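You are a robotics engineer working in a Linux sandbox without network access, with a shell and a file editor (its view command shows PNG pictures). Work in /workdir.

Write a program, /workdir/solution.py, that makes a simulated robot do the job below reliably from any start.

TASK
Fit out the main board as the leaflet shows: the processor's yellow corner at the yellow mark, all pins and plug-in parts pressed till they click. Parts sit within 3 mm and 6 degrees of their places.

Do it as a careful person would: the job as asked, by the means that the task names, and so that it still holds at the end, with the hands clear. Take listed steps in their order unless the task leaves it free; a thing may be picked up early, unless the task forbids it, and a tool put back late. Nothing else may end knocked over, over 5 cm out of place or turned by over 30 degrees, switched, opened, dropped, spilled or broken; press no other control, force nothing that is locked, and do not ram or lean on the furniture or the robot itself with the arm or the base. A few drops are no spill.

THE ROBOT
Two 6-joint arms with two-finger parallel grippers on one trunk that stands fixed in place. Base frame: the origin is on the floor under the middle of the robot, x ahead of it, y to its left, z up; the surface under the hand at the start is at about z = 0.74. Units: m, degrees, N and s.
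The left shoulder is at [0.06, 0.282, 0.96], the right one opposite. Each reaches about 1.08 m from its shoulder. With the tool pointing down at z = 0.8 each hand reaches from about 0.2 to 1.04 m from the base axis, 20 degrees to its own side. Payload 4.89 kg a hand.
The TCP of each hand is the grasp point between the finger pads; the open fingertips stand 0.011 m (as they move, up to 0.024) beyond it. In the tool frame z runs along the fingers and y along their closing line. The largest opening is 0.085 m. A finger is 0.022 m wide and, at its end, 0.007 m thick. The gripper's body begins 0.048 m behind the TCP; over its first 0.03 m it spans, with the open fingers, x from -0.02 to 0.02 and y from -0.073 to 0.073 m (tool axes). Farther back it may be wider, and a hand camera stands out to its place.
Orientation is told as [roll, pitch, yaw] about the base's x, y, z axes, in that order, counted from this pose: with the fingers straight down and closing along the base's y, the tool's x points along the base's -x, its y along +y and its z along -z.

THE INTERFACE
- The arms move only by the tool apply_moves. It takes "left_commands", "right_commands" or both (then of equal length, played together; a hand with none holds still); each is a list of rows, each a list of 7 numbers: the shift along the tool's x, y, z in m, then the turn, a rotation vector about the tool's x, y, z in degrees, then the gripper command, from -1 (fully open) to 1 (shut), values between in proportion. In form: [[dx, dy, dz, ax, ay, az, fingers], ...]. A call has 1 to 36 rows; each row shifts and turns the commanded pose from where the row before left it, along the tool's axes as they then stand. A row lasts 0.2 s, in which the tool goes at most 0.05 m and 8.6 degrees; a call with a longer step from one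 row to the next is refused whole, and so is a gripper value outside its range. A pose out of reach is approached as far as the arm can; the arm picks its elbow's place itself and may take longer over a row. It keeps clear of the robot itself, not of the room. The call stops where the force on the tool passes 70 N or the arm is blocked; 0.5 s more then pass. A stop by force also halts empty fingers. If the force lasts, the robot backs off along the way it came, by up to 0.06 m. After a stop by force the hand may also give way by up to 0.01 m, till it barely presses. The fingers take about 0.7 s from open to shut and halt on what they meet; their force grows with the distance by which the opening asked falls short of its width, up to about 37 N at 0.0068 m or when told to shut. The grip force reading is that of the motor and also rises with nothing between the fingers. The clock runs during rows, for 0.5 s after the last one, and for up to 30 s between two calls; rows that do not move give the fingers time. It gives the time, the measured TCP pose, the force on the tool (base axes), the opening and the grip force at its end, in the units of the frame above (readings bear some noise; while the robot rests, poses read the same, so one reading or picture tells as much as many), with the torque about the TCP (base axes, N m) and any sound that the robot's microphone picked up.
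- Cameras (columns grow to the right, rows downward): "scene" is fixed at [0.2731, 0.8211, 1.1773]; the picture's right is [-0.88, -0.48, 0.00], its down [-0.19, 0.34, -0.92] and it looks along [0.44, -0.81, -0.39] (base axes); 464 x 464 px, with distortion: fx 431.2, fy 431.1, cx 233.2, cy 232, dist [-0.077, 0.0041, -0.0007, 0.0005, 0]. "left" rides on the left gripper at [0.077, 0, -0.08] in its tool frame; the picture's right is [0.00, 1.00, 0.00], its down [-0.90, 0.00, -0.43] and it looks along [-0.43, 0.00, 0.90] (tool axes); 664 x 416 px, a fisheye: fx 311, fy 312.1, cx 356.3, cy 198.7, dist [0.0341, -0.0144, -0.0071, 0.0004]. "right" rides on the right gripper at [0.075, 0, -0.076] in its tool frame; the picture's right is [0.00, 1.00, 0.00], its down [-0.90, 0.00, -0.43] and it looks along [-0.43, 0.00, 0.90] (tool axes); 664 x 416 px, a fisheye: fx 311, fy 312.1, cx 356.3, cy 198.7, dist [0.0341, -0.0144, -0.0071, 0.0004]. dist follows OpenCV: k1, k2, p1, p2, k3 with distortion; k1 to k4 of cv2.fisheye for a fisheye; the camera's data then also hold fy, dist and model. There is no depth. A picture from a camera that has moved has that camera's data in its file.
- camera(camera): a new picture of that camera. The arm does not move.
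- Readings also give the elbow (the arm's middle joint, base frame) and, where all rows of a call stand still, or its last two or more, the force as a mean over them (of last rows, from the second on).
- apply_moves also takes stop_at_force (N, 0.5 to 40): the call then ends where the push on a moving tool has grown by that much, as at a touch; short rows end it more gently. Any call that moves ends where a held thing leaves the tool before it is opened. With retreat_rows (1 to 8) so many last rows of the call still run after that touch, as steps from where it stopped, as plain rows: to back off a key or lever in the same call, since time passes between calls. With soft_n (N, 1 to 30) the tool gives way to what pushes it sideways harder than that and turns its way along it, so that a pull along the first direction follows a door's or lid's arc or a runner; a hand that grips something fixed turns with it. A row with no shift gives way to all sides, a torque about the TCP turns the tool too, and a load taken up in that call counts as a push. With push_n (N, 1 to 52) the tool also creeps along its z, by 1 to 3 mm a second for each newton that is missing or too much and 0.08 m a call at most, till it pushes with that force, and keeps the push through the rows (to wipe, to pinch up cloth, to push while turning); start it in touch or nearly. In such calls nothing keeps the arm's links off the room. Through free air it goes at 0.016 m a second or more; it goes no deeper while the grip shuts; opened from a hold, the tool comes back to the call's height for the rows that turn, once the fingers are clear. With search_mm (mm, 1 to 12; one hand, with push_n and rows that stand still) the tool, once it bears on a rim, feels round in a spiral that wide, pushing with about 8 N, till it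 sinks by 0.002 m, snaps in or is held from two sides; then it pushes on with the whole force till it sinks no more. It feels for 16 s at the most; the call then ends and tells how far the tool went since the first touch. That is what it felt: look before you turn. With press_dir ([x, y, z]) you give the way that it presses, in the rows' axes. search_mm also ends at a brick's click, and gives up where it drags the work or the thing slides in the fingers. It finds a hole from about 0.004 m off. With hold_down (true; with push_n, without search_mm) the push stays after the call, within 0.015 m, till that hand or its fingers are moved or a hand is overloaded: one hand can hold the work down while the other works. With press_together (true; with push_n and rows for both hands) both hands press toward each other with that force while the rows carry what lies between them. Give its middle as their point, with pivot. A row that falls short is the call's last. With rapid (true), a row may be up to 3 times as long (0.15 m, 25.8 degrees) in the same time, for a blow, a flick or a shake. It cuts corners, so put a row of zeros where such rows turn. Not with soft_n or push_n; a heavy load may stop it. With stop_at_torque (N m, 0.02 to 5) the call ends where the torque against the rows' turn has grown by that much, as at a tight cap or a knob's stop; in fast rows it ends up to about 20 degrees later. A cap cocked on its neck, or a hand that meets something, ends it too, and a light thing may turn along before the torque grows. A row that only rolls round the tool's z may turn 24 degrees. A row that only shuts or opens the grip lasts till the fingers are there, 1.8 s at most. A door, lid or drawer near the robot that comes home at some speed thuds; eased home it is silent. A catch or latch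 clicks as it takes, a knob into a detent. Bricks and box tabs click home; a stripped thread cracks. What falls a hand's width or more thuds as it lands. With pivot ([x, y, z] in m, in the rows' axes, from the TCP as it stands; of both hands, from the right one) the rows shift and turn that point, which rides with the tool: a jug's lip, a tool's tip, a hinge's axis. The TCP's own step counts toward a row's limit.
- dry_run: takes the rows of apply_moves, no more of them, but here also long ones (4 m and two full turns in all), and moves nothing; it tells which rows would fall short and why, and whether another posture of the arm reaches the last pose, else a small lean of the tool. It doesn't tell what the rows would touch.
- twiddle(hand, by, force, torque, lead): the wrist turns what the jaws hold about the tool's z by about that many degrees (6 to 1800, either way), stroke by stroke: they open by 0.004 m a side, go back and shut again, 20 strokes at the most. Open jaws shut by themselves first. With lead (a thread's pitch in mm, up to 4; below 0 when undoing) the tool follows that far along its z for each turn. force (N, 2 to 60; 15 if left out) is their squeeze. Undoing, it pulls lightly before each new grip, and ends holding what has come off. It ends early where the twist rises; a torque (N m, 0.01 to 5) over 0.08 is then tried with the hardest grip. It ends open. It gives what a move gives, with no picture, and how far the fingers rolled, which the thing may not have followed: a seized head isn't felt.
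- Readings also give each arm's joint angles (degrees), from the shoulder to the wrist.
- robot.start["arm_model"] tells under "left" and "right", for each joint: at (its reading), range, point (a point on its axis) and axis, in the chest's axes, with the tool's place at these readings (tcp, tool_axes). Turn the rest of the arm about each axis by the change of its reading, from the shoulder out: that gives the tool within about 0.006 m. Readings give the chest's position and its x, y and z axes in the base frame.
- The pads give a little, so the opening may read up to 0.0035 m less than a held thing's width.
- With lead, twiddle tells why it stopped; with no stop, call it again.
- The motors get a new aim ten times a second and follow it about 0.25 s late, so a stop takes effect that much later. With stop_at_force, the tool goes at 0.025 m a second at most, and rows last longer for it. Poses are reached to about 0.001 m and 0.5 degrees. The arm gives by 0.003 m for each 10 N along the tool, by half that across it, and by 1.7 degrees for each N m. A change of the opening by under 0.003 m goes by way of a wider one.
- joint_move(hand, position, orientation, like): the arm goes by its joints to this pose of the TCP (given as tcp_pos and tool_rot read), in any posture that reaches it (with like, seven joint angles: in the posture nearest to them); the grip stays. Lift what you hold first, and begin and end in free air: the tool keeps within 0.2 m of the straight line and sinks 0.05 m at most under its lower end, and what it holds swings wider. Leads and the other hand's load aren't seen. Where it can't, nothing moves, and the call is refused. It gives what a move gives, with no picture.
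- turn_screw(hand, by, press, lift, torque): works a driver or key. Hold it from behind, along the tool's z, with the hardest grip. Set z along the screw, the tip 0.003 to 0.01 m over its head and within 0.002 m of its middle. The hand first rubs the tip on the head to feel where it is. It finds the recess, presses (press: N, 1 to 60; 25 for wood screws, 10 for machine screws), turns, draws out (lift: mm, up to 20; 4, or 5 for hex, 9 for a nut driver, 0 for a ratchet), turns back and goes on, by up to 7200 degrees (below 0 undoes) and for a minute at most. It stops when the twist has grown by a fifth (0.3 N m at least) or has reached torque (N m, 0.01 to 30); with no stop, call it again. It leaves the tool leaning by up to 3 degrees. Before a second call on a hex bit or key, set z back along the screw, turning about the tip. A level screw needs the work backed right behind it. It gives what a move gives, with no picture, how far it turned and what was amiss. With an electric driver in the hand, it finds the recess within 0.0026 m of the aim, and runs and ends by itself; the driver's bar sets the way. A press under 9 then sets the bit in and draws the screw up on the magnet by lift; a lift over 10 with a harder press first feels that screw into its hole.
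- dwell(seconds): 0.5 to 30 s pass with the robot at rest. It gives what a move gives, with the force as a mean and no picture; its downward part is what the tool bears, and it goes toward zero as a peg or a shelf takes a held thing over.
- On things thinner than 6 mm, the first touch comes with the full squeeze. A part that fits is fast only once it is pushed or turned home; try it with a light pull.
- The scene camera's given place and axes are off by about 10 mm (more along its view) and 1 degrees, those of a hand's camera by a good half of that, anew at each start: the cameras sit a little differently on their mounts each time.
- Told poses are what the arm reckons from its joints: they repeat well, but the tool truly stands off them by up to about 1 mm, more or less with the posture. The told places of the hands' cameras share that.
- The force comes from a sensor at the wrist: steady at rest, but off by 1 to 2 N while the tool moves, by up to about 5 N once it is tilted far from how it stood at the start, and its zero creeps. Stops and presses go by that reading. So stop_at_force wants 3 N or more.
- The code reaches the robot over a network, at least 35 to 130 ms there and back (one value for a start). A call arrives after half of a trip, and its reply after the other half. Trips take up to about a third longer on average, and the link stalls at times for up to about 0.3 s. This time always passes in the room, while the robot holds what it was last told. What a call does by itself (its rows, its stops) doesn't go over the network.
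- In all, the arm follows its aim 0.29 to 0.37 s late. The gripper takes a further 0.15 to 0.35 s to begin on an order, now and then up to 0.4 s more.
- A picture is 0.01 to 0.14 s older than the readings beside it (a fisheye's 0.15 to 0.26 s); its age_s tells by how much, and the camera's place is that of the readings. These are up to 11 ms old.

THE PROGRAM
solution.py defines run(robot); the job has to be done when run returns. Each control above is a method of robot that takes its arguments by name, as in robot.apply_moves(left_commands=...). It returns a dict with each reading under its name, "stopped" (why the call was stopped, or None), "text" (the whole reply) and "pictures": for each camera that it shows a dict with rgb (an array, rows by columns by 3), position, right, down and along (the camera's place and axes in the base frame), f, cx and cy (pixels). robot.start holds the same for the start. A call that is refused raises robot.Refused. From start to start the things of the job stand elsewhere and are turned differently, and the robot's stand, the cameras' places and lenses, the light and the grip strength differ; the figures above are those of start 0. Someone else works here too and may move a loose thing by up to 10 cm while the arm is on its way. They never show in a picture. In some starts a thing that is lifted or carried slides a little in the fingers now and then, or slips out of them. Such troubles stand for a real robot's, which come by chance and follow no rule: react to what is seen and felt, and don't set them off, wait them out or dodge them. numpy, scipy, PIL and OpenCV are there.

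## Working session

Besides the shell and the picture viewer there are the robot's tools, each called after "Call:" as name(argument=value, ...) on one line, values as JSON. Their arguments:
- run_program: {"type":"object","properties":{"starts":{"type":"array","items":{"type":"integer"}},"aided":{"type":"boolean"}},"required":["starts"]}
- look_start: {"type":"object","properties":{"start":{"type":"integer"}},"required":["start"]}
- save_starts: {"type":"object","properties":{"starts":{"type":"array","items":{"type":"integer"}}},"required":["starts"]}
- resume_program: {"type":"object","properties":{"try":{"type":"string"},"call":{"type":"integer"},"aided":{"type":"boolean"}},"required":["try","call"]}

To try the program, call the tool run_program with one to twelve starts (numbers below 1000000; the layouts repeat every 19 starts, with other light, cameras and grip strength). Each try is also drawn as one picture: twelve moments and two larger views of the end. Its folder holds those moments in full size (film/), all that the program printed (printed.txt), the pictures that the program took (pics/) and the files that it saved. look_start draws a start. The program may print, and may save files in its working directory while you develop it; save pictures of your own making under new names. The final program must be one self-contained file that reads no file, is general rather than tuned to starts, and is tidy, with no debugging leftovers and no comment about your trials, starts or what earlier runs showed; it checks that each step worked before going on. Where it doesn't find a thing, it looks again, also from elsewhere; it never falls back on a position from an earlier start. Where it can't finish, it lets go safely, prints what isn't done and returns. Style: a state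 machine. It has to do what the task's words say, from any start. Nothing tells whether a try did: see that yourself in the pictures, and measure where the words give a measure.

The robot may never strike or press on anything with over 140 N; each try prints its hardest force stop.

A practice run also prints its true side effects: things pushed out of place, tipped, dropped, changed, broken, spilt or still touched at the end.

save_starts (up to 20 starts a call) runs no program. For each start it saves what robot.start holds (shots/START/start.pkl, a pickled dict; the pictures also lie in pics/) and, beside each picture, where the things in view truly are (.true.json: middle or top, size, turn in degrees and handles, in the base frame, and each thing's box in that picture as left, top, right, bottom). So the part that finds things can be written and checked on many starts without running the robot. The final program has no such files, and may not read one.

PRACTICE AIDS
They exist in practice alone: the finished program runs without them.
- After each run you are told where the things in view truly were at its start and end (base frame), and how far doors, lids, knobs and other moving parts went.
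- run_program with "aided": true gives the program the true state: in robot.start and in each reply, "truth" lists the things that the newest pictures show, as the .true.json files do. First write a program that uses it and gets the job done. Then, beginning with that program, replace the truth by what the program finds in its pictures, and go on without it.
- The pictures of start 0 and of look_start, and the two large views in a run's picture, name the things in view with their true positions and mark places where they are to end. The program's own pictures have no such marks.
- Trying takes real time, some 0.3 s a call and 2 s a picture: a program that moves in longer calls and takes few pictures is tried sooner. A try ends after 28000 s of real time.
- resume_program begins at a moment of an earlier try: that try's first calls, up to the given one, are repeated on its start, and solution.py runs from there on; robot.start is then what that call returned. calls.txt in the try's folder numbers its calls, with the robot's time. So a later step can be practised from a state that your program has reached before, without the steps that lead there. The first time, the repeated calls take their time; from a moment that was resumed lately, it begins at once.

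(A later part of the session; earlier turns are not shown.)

```bash
cd /workdir && cat src/h_job.py
```

```text
# ---------------------------------------------------------------- the job

State = enum.Enum("State", "CALIBRATE SURVEY CHOOSE SEARCH LOOK NUDGE APPROACH PICK CARRY HAND_OVER SET_DOWN ALIGN "
                           "SEAT RELEASE VERIFY PRESS REVIEW RECOVER GIVE_UP FINISH DONE")
MOST_SETBACKS, MOST_STATES = 14, 150
SET_DOWN_COST, NUDGE_COST = 22.0, 24.0
HOVER = 0.012


class Task:
    """One step of the leaflet, and how far it has got."""

    def __init__(self, step):
        self.step, self.kind = step, PARTS[step[0]]
        self.part = self.hand = self.plan = self.grip = self.rested = self.seats = self.last_seen = None
        self.views, self.spoilt = [], []
        self.states = self.setbacks = self.rounds = self.presses = self.releases = self.refusals = self.nudges = 0


class Job:
    """The state machine: each state is the method of the same name, which gives the next state."""

    def __init__(self, robot):
        self.rig = Rig(robot)
        self.bench = self.pilot = self.setback = None
        self.task = Task(STEPS[0])
        self.calibrated, self.surveys, self.reviews = False, 0, 0

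    def run(self):
        state = State.CALIBRATE
        while state is not State.DONE:
            self.task.states += 1
            try:
                if self.task.states == MOST_STATES:
                    state = State.GIVE_UP
                state = getattr(self, state.name.lower())()
            except Setback as setback:
                self.setback, state = setback, State.RECOVER

    @property
    def undone(self):
        return [step for step in STEPS if not self.bench or step not in self.bench.fitted]

    @property
    def target(self):
        return self.bench.seat(self.task.step)

    # -------------------------------------------------------------- finding things

    def calibrate(self):
        """Finds the work area and the board, and learns how the cameras sit on the hands."""
        rig, overview = self.rig, []
        for hand in rig.hands:
            rig.move(hand, [aimed(hand, np.array([0.45, 0.27 * hand.side, 1.17]), 5)], rest=2)
            overview.append(rig.picture(hand))
        self.bench = Bench(find_mat(overview))
        self.pilot = Pilot(rig, self.bench)
        views = self.pilot.survey(0.03 * bool(self.task.setbacks))
        own = {hand: [view for view in views if view.lens is hand.lens] for hand in rig.hands}
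        for hand in rig.hands:
            if len(own[hand]) < 4:
                raise Setback("the work area is out of reach")
            hand.lens.learn_tint(own[hand])
            rough_mount(hand.lens, own[hand])
        self.bench.find_room(views)
        self.bench.find_board(views)
        for hand in rig.hands:
            board = fine_mount(hand.lens, own[hand] + self.pilot.board_views(hand), self.bench.board.pose)
            self.bench.board.put(levelled(board, BOARD_Z, board[:3, 3]))
        self.bench.find_room(views)
        self.bench.take_stock(views, [name for name, _ in self.undone])
        if None in self.bench.trays and self.task.setbacks < 2:
            raise Setback("a tray is not to be seen")
        self.calibrated = True
        return State.CHOOSE

    def survey(self):
        """Looks over the whole work area again."""
        task, wanted = self.task, [name for name, _ in self.undone]
        holding = any(hand.load for hand in self.rig.hands)
        if holding:
            wanted.remove(task.kind.name)
        self.bench.take_stock(self.pilot.survey(0.05), wanted)
        task.seats = None
        if not holding and not self.bench.loose(task.kind):
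            task.setbacks += 3
            raise Setback(f"the {task.kind.name} is not to be seen")
        return State.CARRY if holding else State.CHOOSE

    def choose(self):
        """Takes up the next step of the leaflet with the part that is easiest to get."""
        if not self.undone:
            return State.REVIEW
        if self.task.step != self.undone[0]:
            self.task = Task(self.undone[0])
        task, parts = self.task, self.bench.loose(self.task.kind)
        if not parts:
            return State.SURVEY
        if len(parts) > 1:
            parts.sort(key=lambda part: min(grips["cost"].min() for grips in self.picks(part, self.rig.hands).values()))
        task.part = parts[0]
        return State.LOOK

    def search(self):
        """Looks from several sides round the place where the part was last seen."""
        task, views = self.task, []
        if task.part in self.bench.parts:
            self.bench.parts.remove(task.part)
        centre = np.r_[task.last_seen[:2], TABLE_Z + 0.015]
        for distance, elevation in ((0.24, 85), (0.2, 60), (0.2, 55), (0.17, 70)):
            views.append(self.pilot.look(self.nearest_hand(centre), centre, distance, elevation, views[-2:]))
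            task.part = self.bench.seek(task.kind, views, centre) if len(views) % 2 == 0 else None
            if task.part:
                return State.LOOK
        return State.SURVEY

    def nearest_hand(self, point):
        return self.rig.hands[int(point[1] < 0.03)]

    # -------------------------------------------------------------- taking a part

    def picks(self, part, hands):
        """The rated grips of each hand; those that have failed, or that need a wide turn, cost more."""
        relief = self.bench.relief(part)
        picks = {hand: pickings(hand, part.kind, part.pose, relief) for hand in hands}
        for hand, grips in picks.items():
            tools = part.pose @ grips["tool"]
            grips["cost"] += angle_between(tools, hand.pose) / 120
            for failed in self.task.spoilt:
                grips["cost"] += 5 * ((distance_between(tools, failed) < 6 * MM) & (angle_between(tools, failed) < 25))
        return picks

    def seats(self):
        task = self.task
        if task.seats is None:
            relief = self.bench.relief(task.part)
            task.seats = {hand: seatings(hand, task.kind, grips_of(task.kind), self.target, relief) for hand in self.rig.hands}
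        return task.seats

    def make_plan(self, hands):
        """The best way to take the part; if no grip leads on to its seat, it is taken to be put down elsewhere."""
        task = self.task
        picks = self.picks(task.part, hands)
        plans = [best_plan(self.rig.hands, task.kind, picks, self.seats(), self.bench.relief(task.part))]
        for hand, grips in picks.items():
            grip = grips.ravel()[grips["cost"].argmin()]
            plans.append(Plan(hand, grip, grip["cost"] + SET_DOWN_COST))
        plan = min(filter(None, plans), key=lambda plan: plan.cost)
        return plan if np.isfinite(plan.cost) else None

    def look(self):
        """Takes a close look at the part from the side, with the hand that is to take it."""
        task, part = self.task, self.task.part
        task.plan, task.rounds, task.last_seen = self.make_plan(self.rig.hands), 0, part.middle
        hand, distance = task.plan.hand if task.plan else self.nearest_hand(part.middle), 0.125 + part.shape.radius / 2
        if task.plan:
            unlike = [View(None, hand.lens, backed(part.pose @ task.plan.grip["tool"], 0.04), 0)]
        else:
            unlike = [self.pilot.look(hand, part.middle, distance, 70, part=part)]
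        task.views = unlike * (not task.plan) + [self.pilot.look(hand, part.middle, distance, 42, unlike, part)]
        if task.plan:
            return State.APPROACH
        if not self.bench.sight(part, task.views):
            return State.SEARCH
        task.plan = self.make_plan(self.rig.hands)
        if task.plan is None:
            return State.NUDGE
        return State.APPROACH if task.plan.hand is hand else State.LOOK

    def nudge(self):
        """Drags a part that cannot be taken where it lies to a freer spot."""
        task, rig, part = self.task, self.rig, self.task.part
        stroke = None if part.base else nudging(rig.hands, task.kind, part.pose, self.bench.relief(part))
        task.nudges += 1
        task.spoilt.clear()
        if stroke is None or task.nudges % 4 == 0:
            raise Setback(f"there is no room to take the {task.kind.name}")
        hand, tool, way = stroke
        self.pilot.spread(hand, 0)
        self.pilot.travel(hand, lifted(tool, 0.012))
        hand.exit = hand.pose
        rig.feel(hand, [lifted(tool, -0.004)], 3, step=0.003)
        touch = hand.pose
        rig.push(hand, -Z, 4, 1, way=[pose(way) @ touch], soft_n=6)
        part.put(pose((hand.pose - touch)[:3, 3] * (1, 1, 0)) @ part.pose)
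        hand.exit, task.last_seen = lifted(hand.pose, 0.02), part.middle
        rig.withdraw(hand)
        return State.LOOK

    def approach(self):
        """Goes in front of the part, measures it from there, and plans the grip anew."""
        task, part, hand, grip = self.task, self.task.part, self.task.plan.hand, self.task.plan.grip
        self.pilot.spread(hand, grip["width"] + 2 * grip["gap"])
        goal = part.pose @ grip["tool"]
        self.pilot.travel(hand, backed(goal, grip["depth"] + 0.025))
        task.views = task.views[:1] + task.views[1:][-1:] + [self.rig.picture(hand)]
        if not self.bench.sight(part, task.views):
            return State.SEARCH
        task.plan, task.rounds = self.make_plan([hand]), task.rounds + 1
        if task.plan is None or task.plan.grip["cost"] > NUDGE_COST + 6 * task.nudges - 3 * len(task.spoilt) and not part.base:
            return State.NUDGE
        new = part.pose @ task.plan.grip["tool"]
        settled_on = distance_between(new, goal) < 0.012 and angle_between(new, goal) < 17
        return State.PICK if settled_on or task.rounds > 2 else State.APPROACH

    def pick(self):
        task, rig, part, hand, grip = self.task, self.rig, self.task.part, self.task.plan.hand, self.task.plan.grip
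        tool, opening = part.pose @ grip["tool"], grip["width"] + 2 * grip["gap"]
        goal, before = lifted(tool, grip["shortfall"]), backed(tool, grip["depth"] + 0.02)
        self.pilot.spread(hand, opening)
        if distance_between(hand.pose, before) > 0.025 or angle_between(hand.pose, before) > 20:
            self.pilot.travel(hand, before)
        rig.ease(hand, before)
        task.spoilt.append(tool)
        hand.exit = before
        if rig.feel(hand, [goal], 5) > min(2.5 * MM + grip["depth"] / 10, 4 * MM):
            raise Setback(f"the fingers met something on their way to the {task.kind.name}")
        if grip["cover"] - grip["shortfall"] < 3.5 * MM:
            growth = finger_reach(grip["width"]) - finger_reach(hand.opening)
            rig.feel(hand, [backed(goal, -growth - 2 * MM)], 4, step=1.5 * MM)
            rig.play(hand, [backed(hand.pose, growth + 0.2 * MM)])
        self.grasp(hand, grip, tool)
        task.spoilt.pop()
        task.rested = tool @ inverse(grip["tool"])
        hand.exit = lifted(hand.pose, 0.016)
        rig.play(hand, [hand.exit], step=0.004)
        hand.exit = None
        return State.CARRY

    def grasp(self, hand, grip, tool):
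        """Shuts the fingers on the part, for which the hand should stand at tool, and checks their opening."""
        task, opening, other = self.task, hand.asked, self.rig.other(hand)
        passed, other.load = other.load, None
        self.rig.open_to(hand, 0)
        if not max(grip["width"] - 3.5 * MM, EMPTY) < hand.opening < grip["width"] + 2.2 * MM:
            other.load = passed
            self.rig.open_to(hand, opening)
            self.bench.doubted[task.kind].append(task.part.middle)
            raise Setback(f"the fingers did not close on the {task.kind.name} as planned")
        hand.load = task.part
        miss = (inverse(hand.pose) @ tool)[:3, 3] * (1, 0, 1)
        task.part.put(hand.pose @ pose(miss) @ inverse(grip["tool"]), hand)
        task.hand, task.grip, task.rounds = hand, grip.copy(), 0

    # -------------------------------------------------------------- bringing it to its seat

    def carry(self):
        """Decides from the grip as it is whether the part goes to its seat, to the other hand, or down again."""
        task, hand, relief = self.task, self.task.hand, self.bench.relief()
        task.grip["tool"], task.grip["cost"] = inverse(task.part.local), 0
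        direct, other = seatings(hand, task.kind, np.array([task.grip]), self.target, relief)[0], self.rig.other(hand)
        if direct["cost"] > self.seats()[other]["cost"].min() + HAND_OVER_COST:
            task.plan = hand_over_plan(hand, other, task.kind, np.array([task.grip]), self.seats()[other], relief)
            if task.plan and task.plan.cost < direct["cost"]:
                return State.HAND_OVER
        if direct["cost"] > SET_DOWN_COST + 8:
            return State.SET_DOWN
        task.grip, task.part.local = direct, inverse(direct["tool"])
        return State.ALIGN

    def hand_over(self):
        task, rig, part, giver, taken = self.task, self.rig, self.task.part, self.task.hand, self.task.plan.taken
        taker, expected = rig.other(giver), task.plan.meeting @ taken["tool"]
        self.pilot.spread(taker, taken["width"] + 2 * PASSING_GAP)
        self.pilot.travel(giver, task.plan.meeting @ inverse(part.local))
        self.pilot.travel(taker, backed(expected, 0.1), beside=True)
        taker.exit = taker.pose
        rig.move(taker, [backed(expected, taken["depth"] + 0.03)], rest=2, step=0.02)
        across, own = rig.picture(taker), rig.picture(giver)
        fingers = Fit(hand_shape(giver.opening), giver.pose, [across], (1.2, 1.2, 1.2, 0.2, 0.2, 0.2), centre=part.middle)
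        offset = fingers.pose @ inverse(giver.pose) if fingers.score > FAINT else np.eye(4)
        across.tool = inverse(offset) @ across.tool
        seen = self.bench.measure_load(giver, [own, across])
        task.grip["tool"], tool = inverse(part.local), offset @ part.pose @ taken["tool"]
        if not seen or distance_between(tool, expected) > 0.012 or angle_between(tool, expected) > 15 \
                or hand_over_room(task.grip, taken) < 1.2 * MM:
            raise Setback(f"the {task.kind.name} has moved in the fingers")
        rig.move(taker, [backed(tool, taken["depth"] + 0.012)], step=0.01)
        taker.exit = backed(tool, 0.09)
        if rig.feel(taker, [tool], 4) > 3 * MM:
            raise Setback("the hands met")
        gap = task.grip["width"] + 2 * PASSING_GAP
        self.grasp(taker, taken, tool)
        taker.exit, giver.exit = None, backed(giver.pose, 0.09)
        rig.open_to(giver, gap)
        rig.withdraw(giver)
        return State.CARRY

    def set_down(self):
        """Puts the part down on a free spot, so that it can be taken another way."""
        task, hand = self.task, self.task.hand
        task.grip["tool"] = inverse(task.part.local)
        T, grip = putting_down(hand, task.kind, task.grip, task.rested, self.bench.relief())
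        self.pilot.travel(hand, lifted(grip["tool"], 0.025))
        self.rig.feel(hand, [lifted(grip["tool"], -0.004)], 3.5, step=0.003)
        self.let_go(hand, grip["gap"])
        self.bench.set_loose(task.part, T)
        return State.LOOK

    def let_go(self, hand, gap):
        part, hand.load = hand.load, None
        part.put(part.pose)
        hand.exit = backed(hand.pose, self.task.grip["depth"] + 0.022)
        self.rig.open_to(hand, hand.opening + 2 * gap)
        self.rig.withdraw(hand)

    def both_views(self, hand, point, afresh):
        """Views of a point on the board by the hand that works there and, from the side, by the other hand."""
        own, other = self.rig.picture(hand), self.rig.other(hand)
        if afresh or not other.lens.shows(View(None, other.lens, other.pose, 0).pixels(point), 60):
            side = self.pilot.look(other, point, 0.15, 33, [own], self.task.part, beside=True)
        else:
            side = self.rig.picture(other)
        return self.bench.anchor([own, side], point)

    def align(self):
        """Holds the part over its seat and measures how it stands to the board."""
        task, hand, part = self.task, self.task.hand, self.task.part

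        def hover():
            return lifted(self.target, task.kind.entry + HOVER) @ inverse(part.local)

        if not task.rounds or distance_between(hand.pose, hover()) > 0.012 or angle_between(hand.pose, hover()) > 8:
            self.pilot.travel(hand, lifted(hover(), 0.006))
        self.rig.ease(hand, hover())
        views = self.both_views(hand, lifted(self.target, task.kind.entry + HOVER / 2)[:3, 3], afresh=task.rounds % 2 == 0)
        task.rounds += 1
        if not self.bench.measure_load(hand, views, task.kind.flips if task.refusals else ()):
            if task.rounds < 3:
                return State.ALIGN
            if not task.kind.shiny:
                raise Setback(f"the {task.kind.name} is not to be made out in the fingers")
        beside, _, tilt = misplacement(task.kind, part.pose, self.target)
        if distance_between(hand.pose, hover()) > 0.006 or tilt > 5:
            return State.CARRY
        return State.SEAT if beside < 2.5 * MM and tilt < 2.5 or task.rounds > 2 else State.ALIGN

    def seat(self):
        """Lowers the part into its seat by feel and pushes till it clicks."""
        task, rig, hand, kind = self.task, self.rig, self.task.hand, self.task.kind
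        tool = self.target @ inverse(task.part.local)

        def outside():
            return not rig.clicked and task.part.pose[2, 3] - self.target[2, 3] > kind.inside

        rig.ease(hand, lifted(tool, kind.entry + 4 * MM))
        rig.clicked, hand.exit = False, lifted(tool, kind.entry + HOVER)
        rig.feel(hand, [lifted(tool, -MM)], 4, step=1.5 * MM)
        if not kind.push:
            rig.push(hand, -Z, 4, 3, soft_n=1)
        elif not rig.clicked:
            rig.push(hand, -Z, 13, 7, soft_n=2)
            if outside():
                rig.push(hand, -Z, 13, 3, search_mm=3)
        if outside():
            task.refusals += 1
            raise Setback(f"the {kind.name} did not go in")
        if kind.push and not rig.clicked:
            rig.push(hand, -Z, 22, 6, soft_n=4)
        return State.RELEASE

    def release(self):
        self.let_go(self.task.hand, self.task.grip["gap"])
        self.task.presses, self.task.releases = 0, self.task.releases + 1
        return State.VERIFY

    def verify(self):
        """Measures how the part sits: it is done, needs pressing, or has to be taken again."""
        task, kind, part = self.task, self.task.kind, self.task.part
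        views = self.both_views(task.hand, lifted(self.target, kind.entry)[:3, 3], afresh=False)
        fit = self.bench.measure_fitted(part, self.target, views)
        beside, height, tilt = misplacement(kind, fit.pose, self.target)
        askew = tilt > 5.5 and fit.score > 0.45 and task.releases < 3
        if kind.push:
            done = self.rig.clicked and (height < 2.5 * MM or task.presses > 0) or task.presses > 1 and height < MM
        else:
            done = beside < (0.7 + 0.3 * task.releases + 0.7 * (kind.name == "processor")) * MM and height < 1.6 * MM
        if fit.score > (0.12 if self.rig.clicked else 0.22) and done and not askew:
            part.put(self.target if kind.push else fit.pose, self.bench.board)
            self.bench.fitted[task.step] = part
            return State.CHOOSE
        task.last_seen = part.middle
        if fit.score < 0.22:
            return State.SEARCH
        part.put(fit.pose)
        return State.PRESS if kind.push and beside < 3 * MM and not askew and tilt < 9 and task.presses < 3 else State.LOOK

    def press(self):
        """Presses the part home with the fingertips."""
        task, rig, relief = self.task, self.rig, self.bench.relief(self.task.part)
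        task.presses += 1
        upright = lifted(self.target, task.part.pose[2, 3] - self.target[2, 3])
        options = [(hand, grip) for hand in rig.hands for grip in seatings(hand, task.kind, pressing(task.kind), upright, relief)]
        hand, grip = min(options, key=lambda option: option[1]["cost"] + 3 * (option[0] is not task.hand)
                         + angle_between(upright @ option[1]["tool"], option[0].pose) / 60)
        if not np.isfinite(grip["cost"]):
            raise Setback(f"there is no room to press the {task.kind.name}")
        task.hand, tool = hand, upright @ grip["tool"]
        self.pilot.spread(hand, grip["width"])
        self.pilot.travel(hand, lifted(tool, 0.012))
        hand.exit = lifted(tool, 0.03)
        rig.feel(hand, [lifted(tool, -0.008)], 4, step=0.003)
        rig.push(hand, -Z, task.kind.push + 7 * task.presses, 8)
        rig.withdraw(hand)
        return State.VERIFY

    # -------------------------------------------------------------- ending, well or not

    def review(self):
        """Looks over the board from four sides; a part that is no longer home is taken up again."""
        middle, views = self.bench.board.pose[:3, 3] + 0.015 * Z, []
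        self.task, self.reviews = Task((STEPS[-1][0], None)), self.reviews + 1
        if self.reviews > 3:
            return State.FINISH
        for hand in self.rig.hands:
            for _ in range(2):
                views.append(self.pilot.look(hand, middle, 0.21, 50, views))
        views = self.bench.anchor(views, middle)
        for step, part in self.bench.fitted.items():
            fit = self.bench.measure_fitted(part, self.bench.seat(step), views)
            beside, height, _ = misplacement(part.kind, fit.pose, self.bench.seat(step))
            if part.kind.push and fit.seen > 25 and (fit.score < 0.12 or max(beside, height) > 2.5 * MM):
                del self.bench.fitted[step]
                self.task, self.rig.clicked = Task(step), False
                self.task.part, self.task.hand, self.task.last_seen = part, self.nearest_hand(part.middle), part.middle
                part.put(fit.pose)
                return State.PRESS if fit.score > 0.22 else State.SEARCH
        return State.FINISH

    def recover(self):
        """Draws the hands back after a setback and finds the state from which to try again."""
        task, setback = self.task, self.setback
        task.setbacks += 1
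        print(f"{task.kind.name}: {setback}")
        if task.setbacks > MOST_SETBACKS + 6:
            return self.report()
        for hand in self.rig.hands:
            if hand.load and hand.opening < EMPTY:
                task.last_seen = hand.load.middle
                self.bench.doubted[task.kind] += [apply(T, task.kind.shape.middle) for _, T in self.bench.holders(task.kind)]
                self.bench.parts.remove(hand.load)
                hand.load = None
        for hand in sorted(self.rig.hands, key=lambda hand: bool(hand.load)):
            self.rig.withdraw(hand)
        if task.setbacks > MOST_SETBACKS:
            return State.GIVE_UP
        if not self.calibrated:
            return State.CALIBRATE
        if not self.undone:
            return State.FINISH
        if isinstance(setback, Displaced):
            return State.SURVEY
        if any(hand.load for hand in self.rig.hands):
            return State.SET_DOWN if task.setbacks % 4 == 0 else State.CARRY
        if isinstance(setback, Slipped):
            return State.SEARCH
        return State.SURVEY if task.setbacks % 4 == 3 else State.CHOOSE

    def give_up(self):
        self.task.setbacks = max(self.task.setbacks, MOST_SETBACKS)
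        if any(hand.load for hand in self.rig.hands):
            self.set_down()
        return State.FINISH

    def finish(self):
        for hand in self.rig.hands if self.pilot else []:
            self.pilot.travel(hand, hand.home)
        return self.report()

    def report(self):
        print("Not done: " + ", ".join(name for name, _ in self.undone) if self.undone else "The board is fitted out.")
        return State.DONE


def run(robot):
    Job(robot).run()
```

```bash
cd /workdir && cat src/g_bench.py; cat exp/log.py exp/nudgetest.py
```

```text
# ---------------------------------------------------------------- the bench as it is known

class Thing:
    """Something with a pose; it may ride on a base, which is another thing or a hand."""

    def __init__(self, shape, T, kind=None):
        self.shape, self.kind = shape, kind
        self.put(T)

    def put(self, T, base=None):
        self.base, self.local = base, inverse(base.pose) @ T if base else T

    @property
    def pose(self):
        return self.base.pose @ self.local if self.base else self.local

    @property
    def middle(self):
        return apply(self.pose, self.shape.middle)


def levelled(T, height, about):
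    """T set level at a height, so that the point about stays where it is as seen from above."""
    level = pose(height * Z) @ turn(Z, heading(T[:3, 0]))
    level[:2, 3] = (about - apply(level @ inverse(T), about))[:2]
    return level


def misplacement(kind, T, seat):
    """How far a part at T is beside its seat and above it at the worst corner of its foot, and its tilt in degrees."""
    off = inverse(seat) @ T
    foot = kind.shape.corners[kind.shape.corners[:, 2] < MM]
    moves = apply(off, foot) - foot
    return np.hypot(moves[:, 0], moves[:, 1]).max(), moves[:, 2].max(), np.degrees(np.arccos(min(off[2, 2], 1)))


class Bench:
    """What is known to stand on the bench, and how pictures bring it up to date."""

    def __init__(self, mat):
        self.room = Thing(ROOM, mat)
        self.leaflets = [Thing(LEAFLET, mat @ shift(115, y)) for y in (-80, 80)]
        self.board, self.trays, self.parts = None, [None, None], []
        self.fitted, self.doubted = {}, {kind: [] for kind in PARTS.values()}

    def scene(self, *without):
        things = [self.room, *self.leaflets, self.board, *self.trays, *self.parts]
        return [(thing.shape, thing.pose) for thing in things
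                if thing and thing not in without and not isinstance(thing.base, Hand)]

    def relief(self, *without):
        return Relief(self.scene(*without))

    def seat(self, step):
        return self.board.pose @ shift(*step[1])

    def loose(self, kind):
        return [part for part in self.parts
                if part.kind is kind and part not in self.fitted.values() and not isinstance(part.base, Hand)]

    def holders(self, kind):
        """Each (tray, pose) in which a part of this kind is kept."""
        return [(tray, tray.pose @ shift(*place) @ turn(Z, yaw)) for tray, holders in zip(self.trays, HOLDERS) if tray
                for name, place, yaw in holders if name == kind.name]

    def set_loose(self, part, T):
        """Notes where a loose part is; one that stands in its holder rides on the tray."""
        trays = [tray for tray, holder in self.holders(part.kind) if distance_between(T, holder) < 3 * MM and T[2, 2] > 0.99]
        part.put(T, *trays[:1])

    def add(self, kind, T):
        self.parts.append(Thing(kind.shape, T, kind))
        self.set_loose(self.parts[-1], T)
        return self.parts[-1]

    def find_room(self, views):
        self.room.put(Fit(MATS, self.room.pose, views, (20, 20, 0.1, 0.05, 0.05, 2), reaches=(25, 10, 4, 2)).pose)
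        self.leaflets = [Thing(LEAFLET, find_leaflet(sorted(views, key=lambda view: -view.eye[0])[:4], self.room.pose))]

    def find_carriers(self, known, shapes, marks, evidence, scene):
        """Finds the board or the trays, which may be taken for each other, and gives them; None if never seen."""
        known = list(known)
        loads = [[part for part in self.parts if thing and part.base is thing] for thing in known]
        sought = {index: stocked(shape, [(part.shape, part.local) for part in loads[index]] if known[index] else marks[index])
                  for index, shape in enumerate(shapes)}
        for index in (index for index in list(sought) * 3 if index in sought):
            expected = [known[index].pose] if known[index] else []
            found = search(sought[index], evidence, scene, self.room.pose[:2, 3], (0.3, 0.4), expected)
            near = best_placed(evidence, found.pose[:3, 3]) if found else []
            if near:
                rivals = [(best_sighting(kind, [found.pose], near, scene), other) for other, kind in sought.items()]
                found, index = max(rivals, key=lambda rival: rival[0].merit)
                level = levelled(found.pose, TABLE_Z - shapes[index].corners[:, 2].min(), found.pose[:3, 3])
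                known[index] = known[index] or Thing(shapes[index], level)
                known[index].put(level)
                del sought[index]
                scene += [(thing.shape, thing.pose) for thing in (known[index], *loads[index])]
                for one in evidence:
                    one.explain([(thing.shape, thing.pose) for thing in (known[index], *loads[index])
                                 if thing is known[index] or thing in self.fitted.values()])
        return known

    def find_board(self, views):
        """Gives the evidence of the views with the board accounted for."""
        scene = [(thing.shape, thing.pose) for thing in (self.room, *self.leaflets)]
        evidence = [Evidence(view, scene) for view in views]
        self.board, = self.find_carriers([self.board], [BOARD], [[]], evidence, scene)
        if self.board is None:
            raise Setback("the board is not to be seen")
        return evidence

    def take_stock(self, views, wanted):
        """Finds the board, the trays and the wanted loose parts, each named as often as it is wanted."""
        evidence = self.find_board(views)
        before = {kind: self.loose(kind) for kind in PARTS.values()}
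        scene = self.scene(*self.trays, *itertools.chain(*before.values()))
        self.trays = self.find_carriers(self.trays, TRAYS, TRAY_MARKS, evidence, scene)
        self.parts = [part for part in self.parts if part not in before[part.kind]]
        for kind in PARTS.values():
            expected = [part.pose for part in before[kind]] + [T for _, T in self.holders(kind)]
            for _ in range(wanted.count(kind.name)):
                free = [T for T in expected if all(distance_between(T, part.pose) > 5 * MM for part in self.loose(kind))]
                found = search(kind, evidence, self.scene(), self.room.pose[:2, 3] - (0.08, 0), (0.34, 0.52), free,
                               self.doubted[kind])
                if kind.shiny and self.holders(kind) and not self.doubted[kind] and not (found and found.merit > SURE):
                    self.add(kind, self.holders(kind)[0][1])
                elif found:
                    self.add(kind, found.pose)
                    for one in evidence:
                        one.explain([(kind.shape, found.pose)])

    def refit_carriers(self, views, near):
        """Follows the small shifts of the board and the trays near a point."""
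        for thing in filter(None, (self.board, *self.trays)):
            if thing.shape.clearance(apply(inverse(thing.pose), near[None]), 0.1)[0] < 0.07:
                fit = Fit(thing.shape, thing.pose, views, (3, 3, 0.5, 0.1, 0.1, 1.5), self.scene(thing), (10, 5, 2), near)
                if fit.score > FAINT:
                    thing.put(levelled(fit.pose, thing.pose[2, 3], near))

    def sight(self, part, views):
        """Measures a loose part in close views; tells whether it is there."""
        self.refit_carriers(views, part.middle)
        kind, scene = part.kind, self.scene(part)
        evidence = [Evidence(view, scene) for view in views]
        if part.base:
            holder = min((T for _, T in self.holders(kind)), key=lambda T: distance_between(T, part.pose))
            kept = [Sighting(kind, T, evidence, scene, (0.6, 0.6, 0.4, 0.1, 0.1, 1))
                    for T in (holder, *(holder @ slip for slip in [*kind.slips, *kind.flips]))]
            best = max(kept, key=lambda s: s.merit + 0.04 * (s is kept[0]))
            seen = best.plausible and best.lingers and distance_between(best.pose, holder) < 2 * MM
            if seen or kind.shiny and not self.doubted[kind]:
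                part.put(best.pose if seen else holder, part.base)
                return True
        best = best_sighting(kind, [part.pose], evidence, scene)
        if best.merit < FAIR + 0.05:
            best = max(filter(None, (best, search(kind, evidence, scene, part.middle[:2], (0.03, 0.03)))),
                       key=lambda s: s.merit)
        if best.plausible and best.lingers:
            self.set_loose(part, best.pose)
            return True
        self.doubted[kind].append(part.middle)
        return False

    def seek(self, kind, views, centre):
        """Looks for a part that is not known yet round a point; gives it or None."""
        self.refit_carriers(views, centre)
        scene = self.scene()
        found = search(kind, [Evidence(view, scene) for view in views], scene, centre[:2], (0.13, 0.13),
                       doubted=self.doubted[kind])
        return self.add(kind, found.pose) if found and found.merit > FAIR - 0.05 else None

    def anchor(self, views, about):
        """Moves the board to where the first view shows it, and gives the views corrected so that they agree with it."""
        anchored = []
        for view in views:
            fit = Fit(BOARD, self.board.pose, [view], (3, 3, 1.5, 0.4, 0.4, 0.8), self.scene(self.board), (12, 6, 3, 2), about)
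            if fit.score > FAINT:
                if not anchored:
                    self.board.put(levelled(fit.pose, BOARD_Z, about))
                anchored.append(copy.copy(view))
                anchored[-1].tool = self.board.pose @ inverse(fit.pose) @ view.tool
        if not anchored:
            raise Displaced("the board is not where it was")
        return anchored

    def measure_load(self, hand, views, flips=()):
        """Measures how a part sits in the fingers, maybe turned by one of the flips; tells whether it could be made out."""
        part, scene = hand.load, self.scene()
        pads = hand.pose @ pose((finger_reach(hand.opening) - 6 * MM) * Z)

        def fitted(guess, slack=(3, 1, 3, 2.5, 6, 3), reaches=(7, 4, 2)):
            return Fit(part.shape, guess, views, slack, scene, reaches, pads[:3, 3], pads[:3, :3])

        best = plain = fitted(part.pose, (1.5, 0.7, 1.5) + (part.shape.radius / 0.02,) * 3, (5, 3, 2))
        guesses = [part.pose] + [plain.pose @ slip for slip in [*part.kind.slips, *flips]]
        if plain.score < SURE - 0.05:
            slides = [*turn(Y, [-28, -12, 12, 28]), shift(x=-5), shift(x=5), shift(z=-5), shift(z=5), shift(z=10)]
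            guesses += [pads @ slide @ inverse(pads) @ part.pose for slide in slides]
        for guess in guesses:
            best = max(best, fitted(guess), key=lambda fit: fit.score + (0.035 + 3 / (fit.seen + 5)) * (fit is plain))
        if best.score > 0.22:
            part.put(best.pose, hand)
        return best.score > 0.22

    def measure_fitted(self, part, seat, views):
        """The best fit of a part on or a little above its seat; one that is only laid down may lie the wrong way round."""
        guesses = [*lifted(seat, np.arange(0, part.kind.inside + MM, 2.5 * MM)),
                   *(seat @ flip for flip in part.kind.flips if not part.kind.push)]
        fits = [Fit(part.shape, guess, views, (1, 1, 1.5, 3.5, 3.5, 2), self.scene(part), (5, 3, 2), seat[:3, 3])
                for guess in guesses]
        return max(fits, key=lambda fit: fit.score + 0.02 * (fit is fits[0]))


# ---------------------------------------------------------------- moving about the bench

def aimed(hand, eye, pitch, yaw=0.0):
    """The tool pose that brings a hand's camera to eye."""
    tool = turn(Z, yaw) @ turn(Y, pitch) @ DOWN
    return pose(eye - apply(tool, hand.lens.mount[:3, 3])) @ tool


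class Pilot:
    """Brings the hands where they are needed without touching anything."""

    def __init__(self, rig, bench):
        self.rig, self.bench = rig, bench

    def reach(self, hand, goal, beside=False):
        """Goes to a pose if there is a way; the other hand makes room unless it has to stay beside."""
        other, relief = self.rig.other(hand), self.bench.relief()
        self.rig.withdraw(hand)
        crowded = not beside and gap_between(hand.balls(goal), other.balls(other.pose)) < 0.04
        way = None if crowded else route(hand, goal, relief, other)
        if way is None and not beside and self.reach(other, other.home, beside=True):
            way = route(hand, goal, relief, other)
        way = way or route(hand, goal, relief, other, 0.004)
        if way is not None:
            self.rig.move(hand, way, rest=2)
        return way is not None

    def travel(self, hand, goal, beside=False):
        if not self.reach(hand, goal, beside):
            raise Setback(f"the {hand.name} hand has no free way")

    def spread(self, hand, opening):
        """Sets the fingers of an empty hand, high enough above all things."""
        opening = min(opening, WIDEST)
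        if abs(opening - hand.asked) > 0.4 * MM:
            self.rig.withdraw(hand)
            relief = self.bench.relief()
            room = min(hand_room(hand.pose[None], between, relief, 3)[0] for between in np.linspace(hand.opening, opening, 3))
            if room < 3 * MM:
                self.rig.move(hand, [lifted(hand.pose, 6 * MM - room)])
            self.rig.open_to(hand, opening)

    def picture_from(self, hand, tools, beside=False):
        """A picture from the first of these poses that can be reached, or None."""
        relief = self.bench.relief()
        free = (tool for tool in tools if hand.leeway(tool) > 3 and arm_room(hand, tool, relief) > 0.015
                and hand_room(tool[None], hand.opening, relief, 6)[0] > 0.01)
        for tool in itertools.islice(free, 6):
            if self.reach(hand, tool, beside):
                return self.rig.picture(hand)
        return None

    def look(self, hand, target, distance, elevation, unlike=(), part=None, beside=False):
        """A picture of a point, from another side than the views in unlike, with the part in plain sight."""
        other, scene, subject = self.rig.other(hand), self.bench.scene(part), None
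        self.rig.withdraw(hand)
        if beside:
            scene.append((hand_shape(other.opening), other.pose))
        if part:
            points, normals = apply(part.pose, part.kind.skin[0][:600]), part.kind.skin[1][:600] @ part.pose[:3, :3].T
            nearest = np.argsort(np.linalg.norm(points - target, axis=1))[:160:2]
            subject = points[nearest], normals[nearest]
        obstacle = other.balls(other.pose if beside else other.home)
        for farther in (1, 1.3, 1.7):
            tools = viewpoints(hand, target, distance * farther, elevation, self.bench.relief(), obstacle, hand.pose,
                               [view.eye for view in unlike], subject, scene)
            view = self.picture_from(hand, tools, beside)
            if view:
                return view
        raise Setback(f"the {hand.name} camera has no free view")

    def survey(self, jitter):
        """Pictures of the whole work area from above."""
        views, rows = [], (-0.31, -0.18, -0.05, 0.09)
        for hand in self.rig.hands:
            if not hand.load:
                self.spread(hand, WIDEST)
            for x, y in [(x, 0.09) for x in rows] + [(x, 0.28) for x in rows[::-1]]:
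                eye = apply(self.bench.room.pose, (x, y * hand.side, 0.27)) + RANDOM.uniform(-jitter, jitter, 3) * (1, 1, 0)
                inward = X if x < -0.1 else -X
                views.append(self.picture_from(hand, [aimed(hand, eye + inward * k * 0.02, pitch)
                                                      for k in range(6) for pitch in (15, 0)]))
        return [view for view in views if view]

    def board_views(self, hand):
        """Close pictures of the board with the hand turned and opened in different ways."""
        views = []
        for yaw, opening in ((70, WIDEST), (-20, 0.05), (-110, 0.02)):
            self.spread(hand, opening)
            yaws = [hand.side * yaw * share for share in (1, 0.8, 0.6, 0.3)]
            middle = self.bench.board.pose[:3, 3] + 0.18 * Z
            views.append(self.picture_from(hand, [aimed(hand, middle - apply(turn(Z, a), 0.05 * X), 5, a) for a in yaws]))
        return [view for view in views if view]

import os,pickle,time,traceback,resource
class Dev:
    cap=2300; out=None; clock=0.0; calls=0; events=[]; job=None; truth=None; crops=[]
def P(*a): print('%7.1f #%d'%(Dev.clock,Dev.calls),*a,file=Dev.out,flush=True)
def f1(v): return '('+' '.join('%.1f'%x for x in np.ravel(v))+')'
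def d6(A,B,c=None):
    c=A[:3,3] if c is None else c; t=twist_between(A,B,c); return f1(t[:3]*1e3)+f1(np.degrees(t[3:]))
def shape_name(sh):
    for n,k in PARTS.items():
        if k.shape is sh: return n
    for n,s in dict(ROOM=ROOM,LEAFLET=LEAFLET,BOARD=BOARD,T0=TRAYS[0],T1=TRAYS[1]).items():
        if s is sh: return n
    return 2*(sh.solids[0].span[0]+0.1*MM)
def named(sc): return [(shape_name(s),T) for s,T in sc]
def vrec(v): return dict(call=v.call,hand=v.hand,tool=v.tool,opening=v.opening,others=named(v.others),mount=v.lens.mount)
def gdesc(g,T):
    t=T@g['tool']; tip=apply(g['tool'],(0,0,finger_reach(g['width'])))*1e3
    return 'w%.0f tip(%.0f,%.0f,%.0f) v%.1f t%.0f g%.1f s%.1f c%.1f'%(g['width']*1e3,*tip,g['cover']*1e3,np.degrees(np.arccos(min(1,-t[2,2]))),g['gap']*1e3,g['shortfall']*1e3,g['cost'])
class Tap:
    def __init__(s,r): s.r=r; s.start=r.start; s.Refused=r.Refused
    def apply_moves(s,**k):
        Dev.calls+=1; r=s.r.apply_moves(**k); Dev.clock=r['clock']; Dev.last=r; return r
    def camera(s,**k):
        Dev.calls+=1; r=s.r.camera(**k); Dev.truth=r.get('truth'); return r
def wrap(cls,name):
    def deco(f):
        old=getattr(cls,name); setattr(cls,name,lambda *a,**k:f(old,*a,**k))
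    return deco
@wrap(Rig,'picture')
def _(old,rig,hand):
    v=old(rig,hand); v.call=Dev.calls; v.hand=hand.name; return v
@wrap(Rig,'send')
def _(old,rig,hand,rows,**o):
    a=hand.pose; op=hand.opening; st=old(rig,hand,rows,**o); heard=re.findall(r'heard:.*',Dev.last['text']); t=Dev.job.task
    if st or heard or o or abs(op-hand.opening)>0.0003:
        w=''
        if t.part is not None and t.step[1] and Dev.job.calibrated and hand.load and o: w='at '+d6(Dev.job.target,t.part.pose)
        P('    ',hand.name[0],len(rows),{k:v for k,v in o.items() if k!='press_dir'},'moved',f1((hand.pose-a)[:3,3]*1e3),w,'F',f1(Dev.last[hand.name+'_contact_force']),'op %.1f/%.1f'%(Dev.last[hand.name+'_opening']*1e3,hand.asked*1e3),(st or '')[:150].replace('the force on the tool changed by as much as was asked','TOUCH').replace('; the commanded pose is now the measured one',''),heard or '')
    return st
@wrap(Rig,'move')
def _(old,rig,hand,way,*a,**k):
    try: old(rig,hand,way,*a,**k)
    except Setback as e:
        if 'short' in str(e): P('     SHORT',d6(way[-1],hand.pose),'joints',f1(hand.joints(hand.pose)),'least leeway %.0f'%hand.leeway(np.array(way)).min(),Dev.last['text'][:200].replace('\n',' '))
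        raise
    if distance_between(hand.pose,way[-1])>0.004: P('     off by',d6(way[-1],hand.pose))
def event(tag,part,views,T,before,**k):
    b=Dev.job.bench; sc=b.scene(part)
    f=Fit(part.shape,T,views,(1e-3,)*6,sc,(2,))
    Dev.events.append(dict(tag=tag,name=part.kind.name,pose=T,before=before,views=[vrec(v) for v in views],scene=named(sc),clock=Dev.clock,calls=Dev.calls,score=f.score,**k))
    tr=''
    if Dev.truth:
        c=apply(T,part.shape.middle); n={'cooler':'finned cooler','switch':'start button block','buzzer':'beeper'}.get(part.kind.name,part.kind.name); L=[t for t in Dev.truth if t['name']==n and 'centre' in t]
        if L: t=min(L,key=lambda t:np.linalg.norm(c-t['centre'])); tr=' truth%s tilt %.0f/%s'%(f1((t['centre']-c)*1e3),np.degrees(np.arccos(min(1,T[2,2]))),t.get('tilt'))
    return 'ev%d score %.2f/%.0f%s'%(len(Dev.events)-1,f.score,f.seen,tr)
@wrap(Bench,'sight')
def _(old,b,part,views):
    A=part.pose; ok=old(b,part,views); P('   sight',ok,'held' if part.base else '',d6(A,part.pose,apply(A,part.shape.middle)),event('sight',part,views,part.pose,A,ok=ok)); return ok
@wrap(Bench,'seek')
def _(old,b,kind,views,c):
    p=old(b,kind,views,c); P('   seek',f1(c*1e3),p and (f1(p.middle*1e3),event('seek',p,views,p.pose,p.pose))); return p
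@wrap(Bench,'anchor')
def _(old,b,views,c):
    A=b.board.pose; r=old(b,views,c); P('   anchor',d6(A,b.board.pose,c),[d6(v.tool,w.tool,c) for v in views for w in r if w.call==v.call],'elev',[int(np.degrees(np.arcsin(unit(v.eye-c)[2]))) for v in views],'dist',[int(1e3*np.linalg.norm(v.eye-c)) for v in views]); return r
@wrap(Bench,'measure_load')
def _(old,b,hand,views,*a):
    p=hand.load; A=p.pose; ok=old(b,hand,views,*a); P('   load',ok,d6(A,p.pose),event('load',p,views,p.pose,A,ok=ok,tool=hand.pose,opening=hand.opening)); return ok
@wrap(Bench,'measure_fitted')
def _(old,b,part,seat,views):
    f=old(b,part,seat,views); x=misplacement(part.kind,f.pose,seat); P('   fitted',part.kind.name,'beside %.1f height %.1f tilt %.1f'%(x[0]*1e3,x[1]*1e3,x[2]),d6(seat,f.pose),event('fitted',part,views,f.pose,seat)); return f
@wrap(Bench,'take_stock')
def _(old,b,views,wanted):
    old(b,views,wanted); P('   stock',len(views),'views; missing',[n for n in set(wanted) if len(b.loose(PARTS[n]))<wanted.count(n)],'mounts',[d6(h.lens.told,h.lens.mount) for h in Dev.job.rig.hands])
    Dev.events.append(dict(tag='stock',views=[vrec(v) for v in views],scene=named(b.scene()),clock=Dev.clock,calls=Dev.calls))
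@wrap(Job,'make_plan')
def _(old,j,hands):
    p=old(j,hands); P('   plan',p and '%s %.1f [%s]%s'%(p.hand.name,p.cost,gdesc(p.grip,j.task.part.pose),'' if p.taken is None else ' HO [%s]'%gdesc(p.taken,j.target))); return p
for _s in State:
    if _s is not State.DONE:
        def _w(old,j,_s=_s):
            P('==' if _s is State.CHOOSE else ' ',_s.name,j.setback if _s is State.RECOVER else '','%s cpu %.0f mem %.0f'%(j.undone[:1],time.process_time(),resource.getrusage(0).ru_maxrss/1e3) if _s is State.CHOOSE else gdesc(j.task.grip,j.target) if _s is State.ALIGN else gdesc(j.task.plan.taken,j.target) if _s is State.HAND_OVER else '')
            if _s is State.CHOOSE: pickle.dump(Dev.events,open('events.pkl','wb'))
            if Dev.clock>Dev.cap and _s not in (State.FINISH,State.RECOVER) and not any(h.load for h in j.rig.hands): P('CAPPED'); return State.FINISH
            r=old(j)
            if _s is State.GIVE_UP and j.calibrated and j.undone and j.task.step[1]:
                P('SKIPPED',j.task.step); STEPS.remove(j.task.step); return State.CHOOSE
            return r
        wrap(Job,_s.name.lower())(_w)
def run(robot):
    Dev.out=open('log.txt','w'); t0=time.time(); Dev.job=Job(Tap(robot))
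    try: Dev.job.run()
    except Exception: P(traceback.format_exc()); print(traceback.format_exc()[-400:])
    pickle.dump(Dev.events,open('events.pkl','wb'))
    P('END real %.0f cpu %.0f mem %.0f'%(time.time()-t0,time.process_time(),resource.getrusage(resource.RUSAGE_SELF).ru_maxrss/1e3))
@wrap(Job,'choose')
def _(old,j):
    seen=set()
    for part in list(j.bench.parts):
        if part.base or part.kind.name=='cooler' or (part.kind.name in seen and part.kind.name!='push pin'): continue
        seen.add(part.kind.name); t=j.task=Task([s for s in STEPS if s[0]==part.kind.name][0]); t.part=part; h=j.nearest_hand(part.middle); out=[]
        try:
            for k in range(2):
                v=[j.pilot.look(h,part.middle,0.15,70,part=part)]; v.append(j.pilot.look(h,part.middle,0.15,42,v,part))
                if not j.bench.sight(part,v):
                    c=part.middle; j.bench.parts.remove(part); part=j.bench.seek(t.kind,v,c)
                    if not part: break
                out.append(part.middle)
                if k==0: j.nudge(); want=part.middle
            P('NUDGED',t.kind.name,'wanted',f1((want-out[0])*1e3),'got',f1((out[-1]-out[0])*1e3) if len(out)>1 else 'LOST')
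        except Setback as e: P('NUDGED',t.kind.name,e)
    pickle.dump(Dev.events,open('events.pkl','wb'))
    return State.FINISH
```

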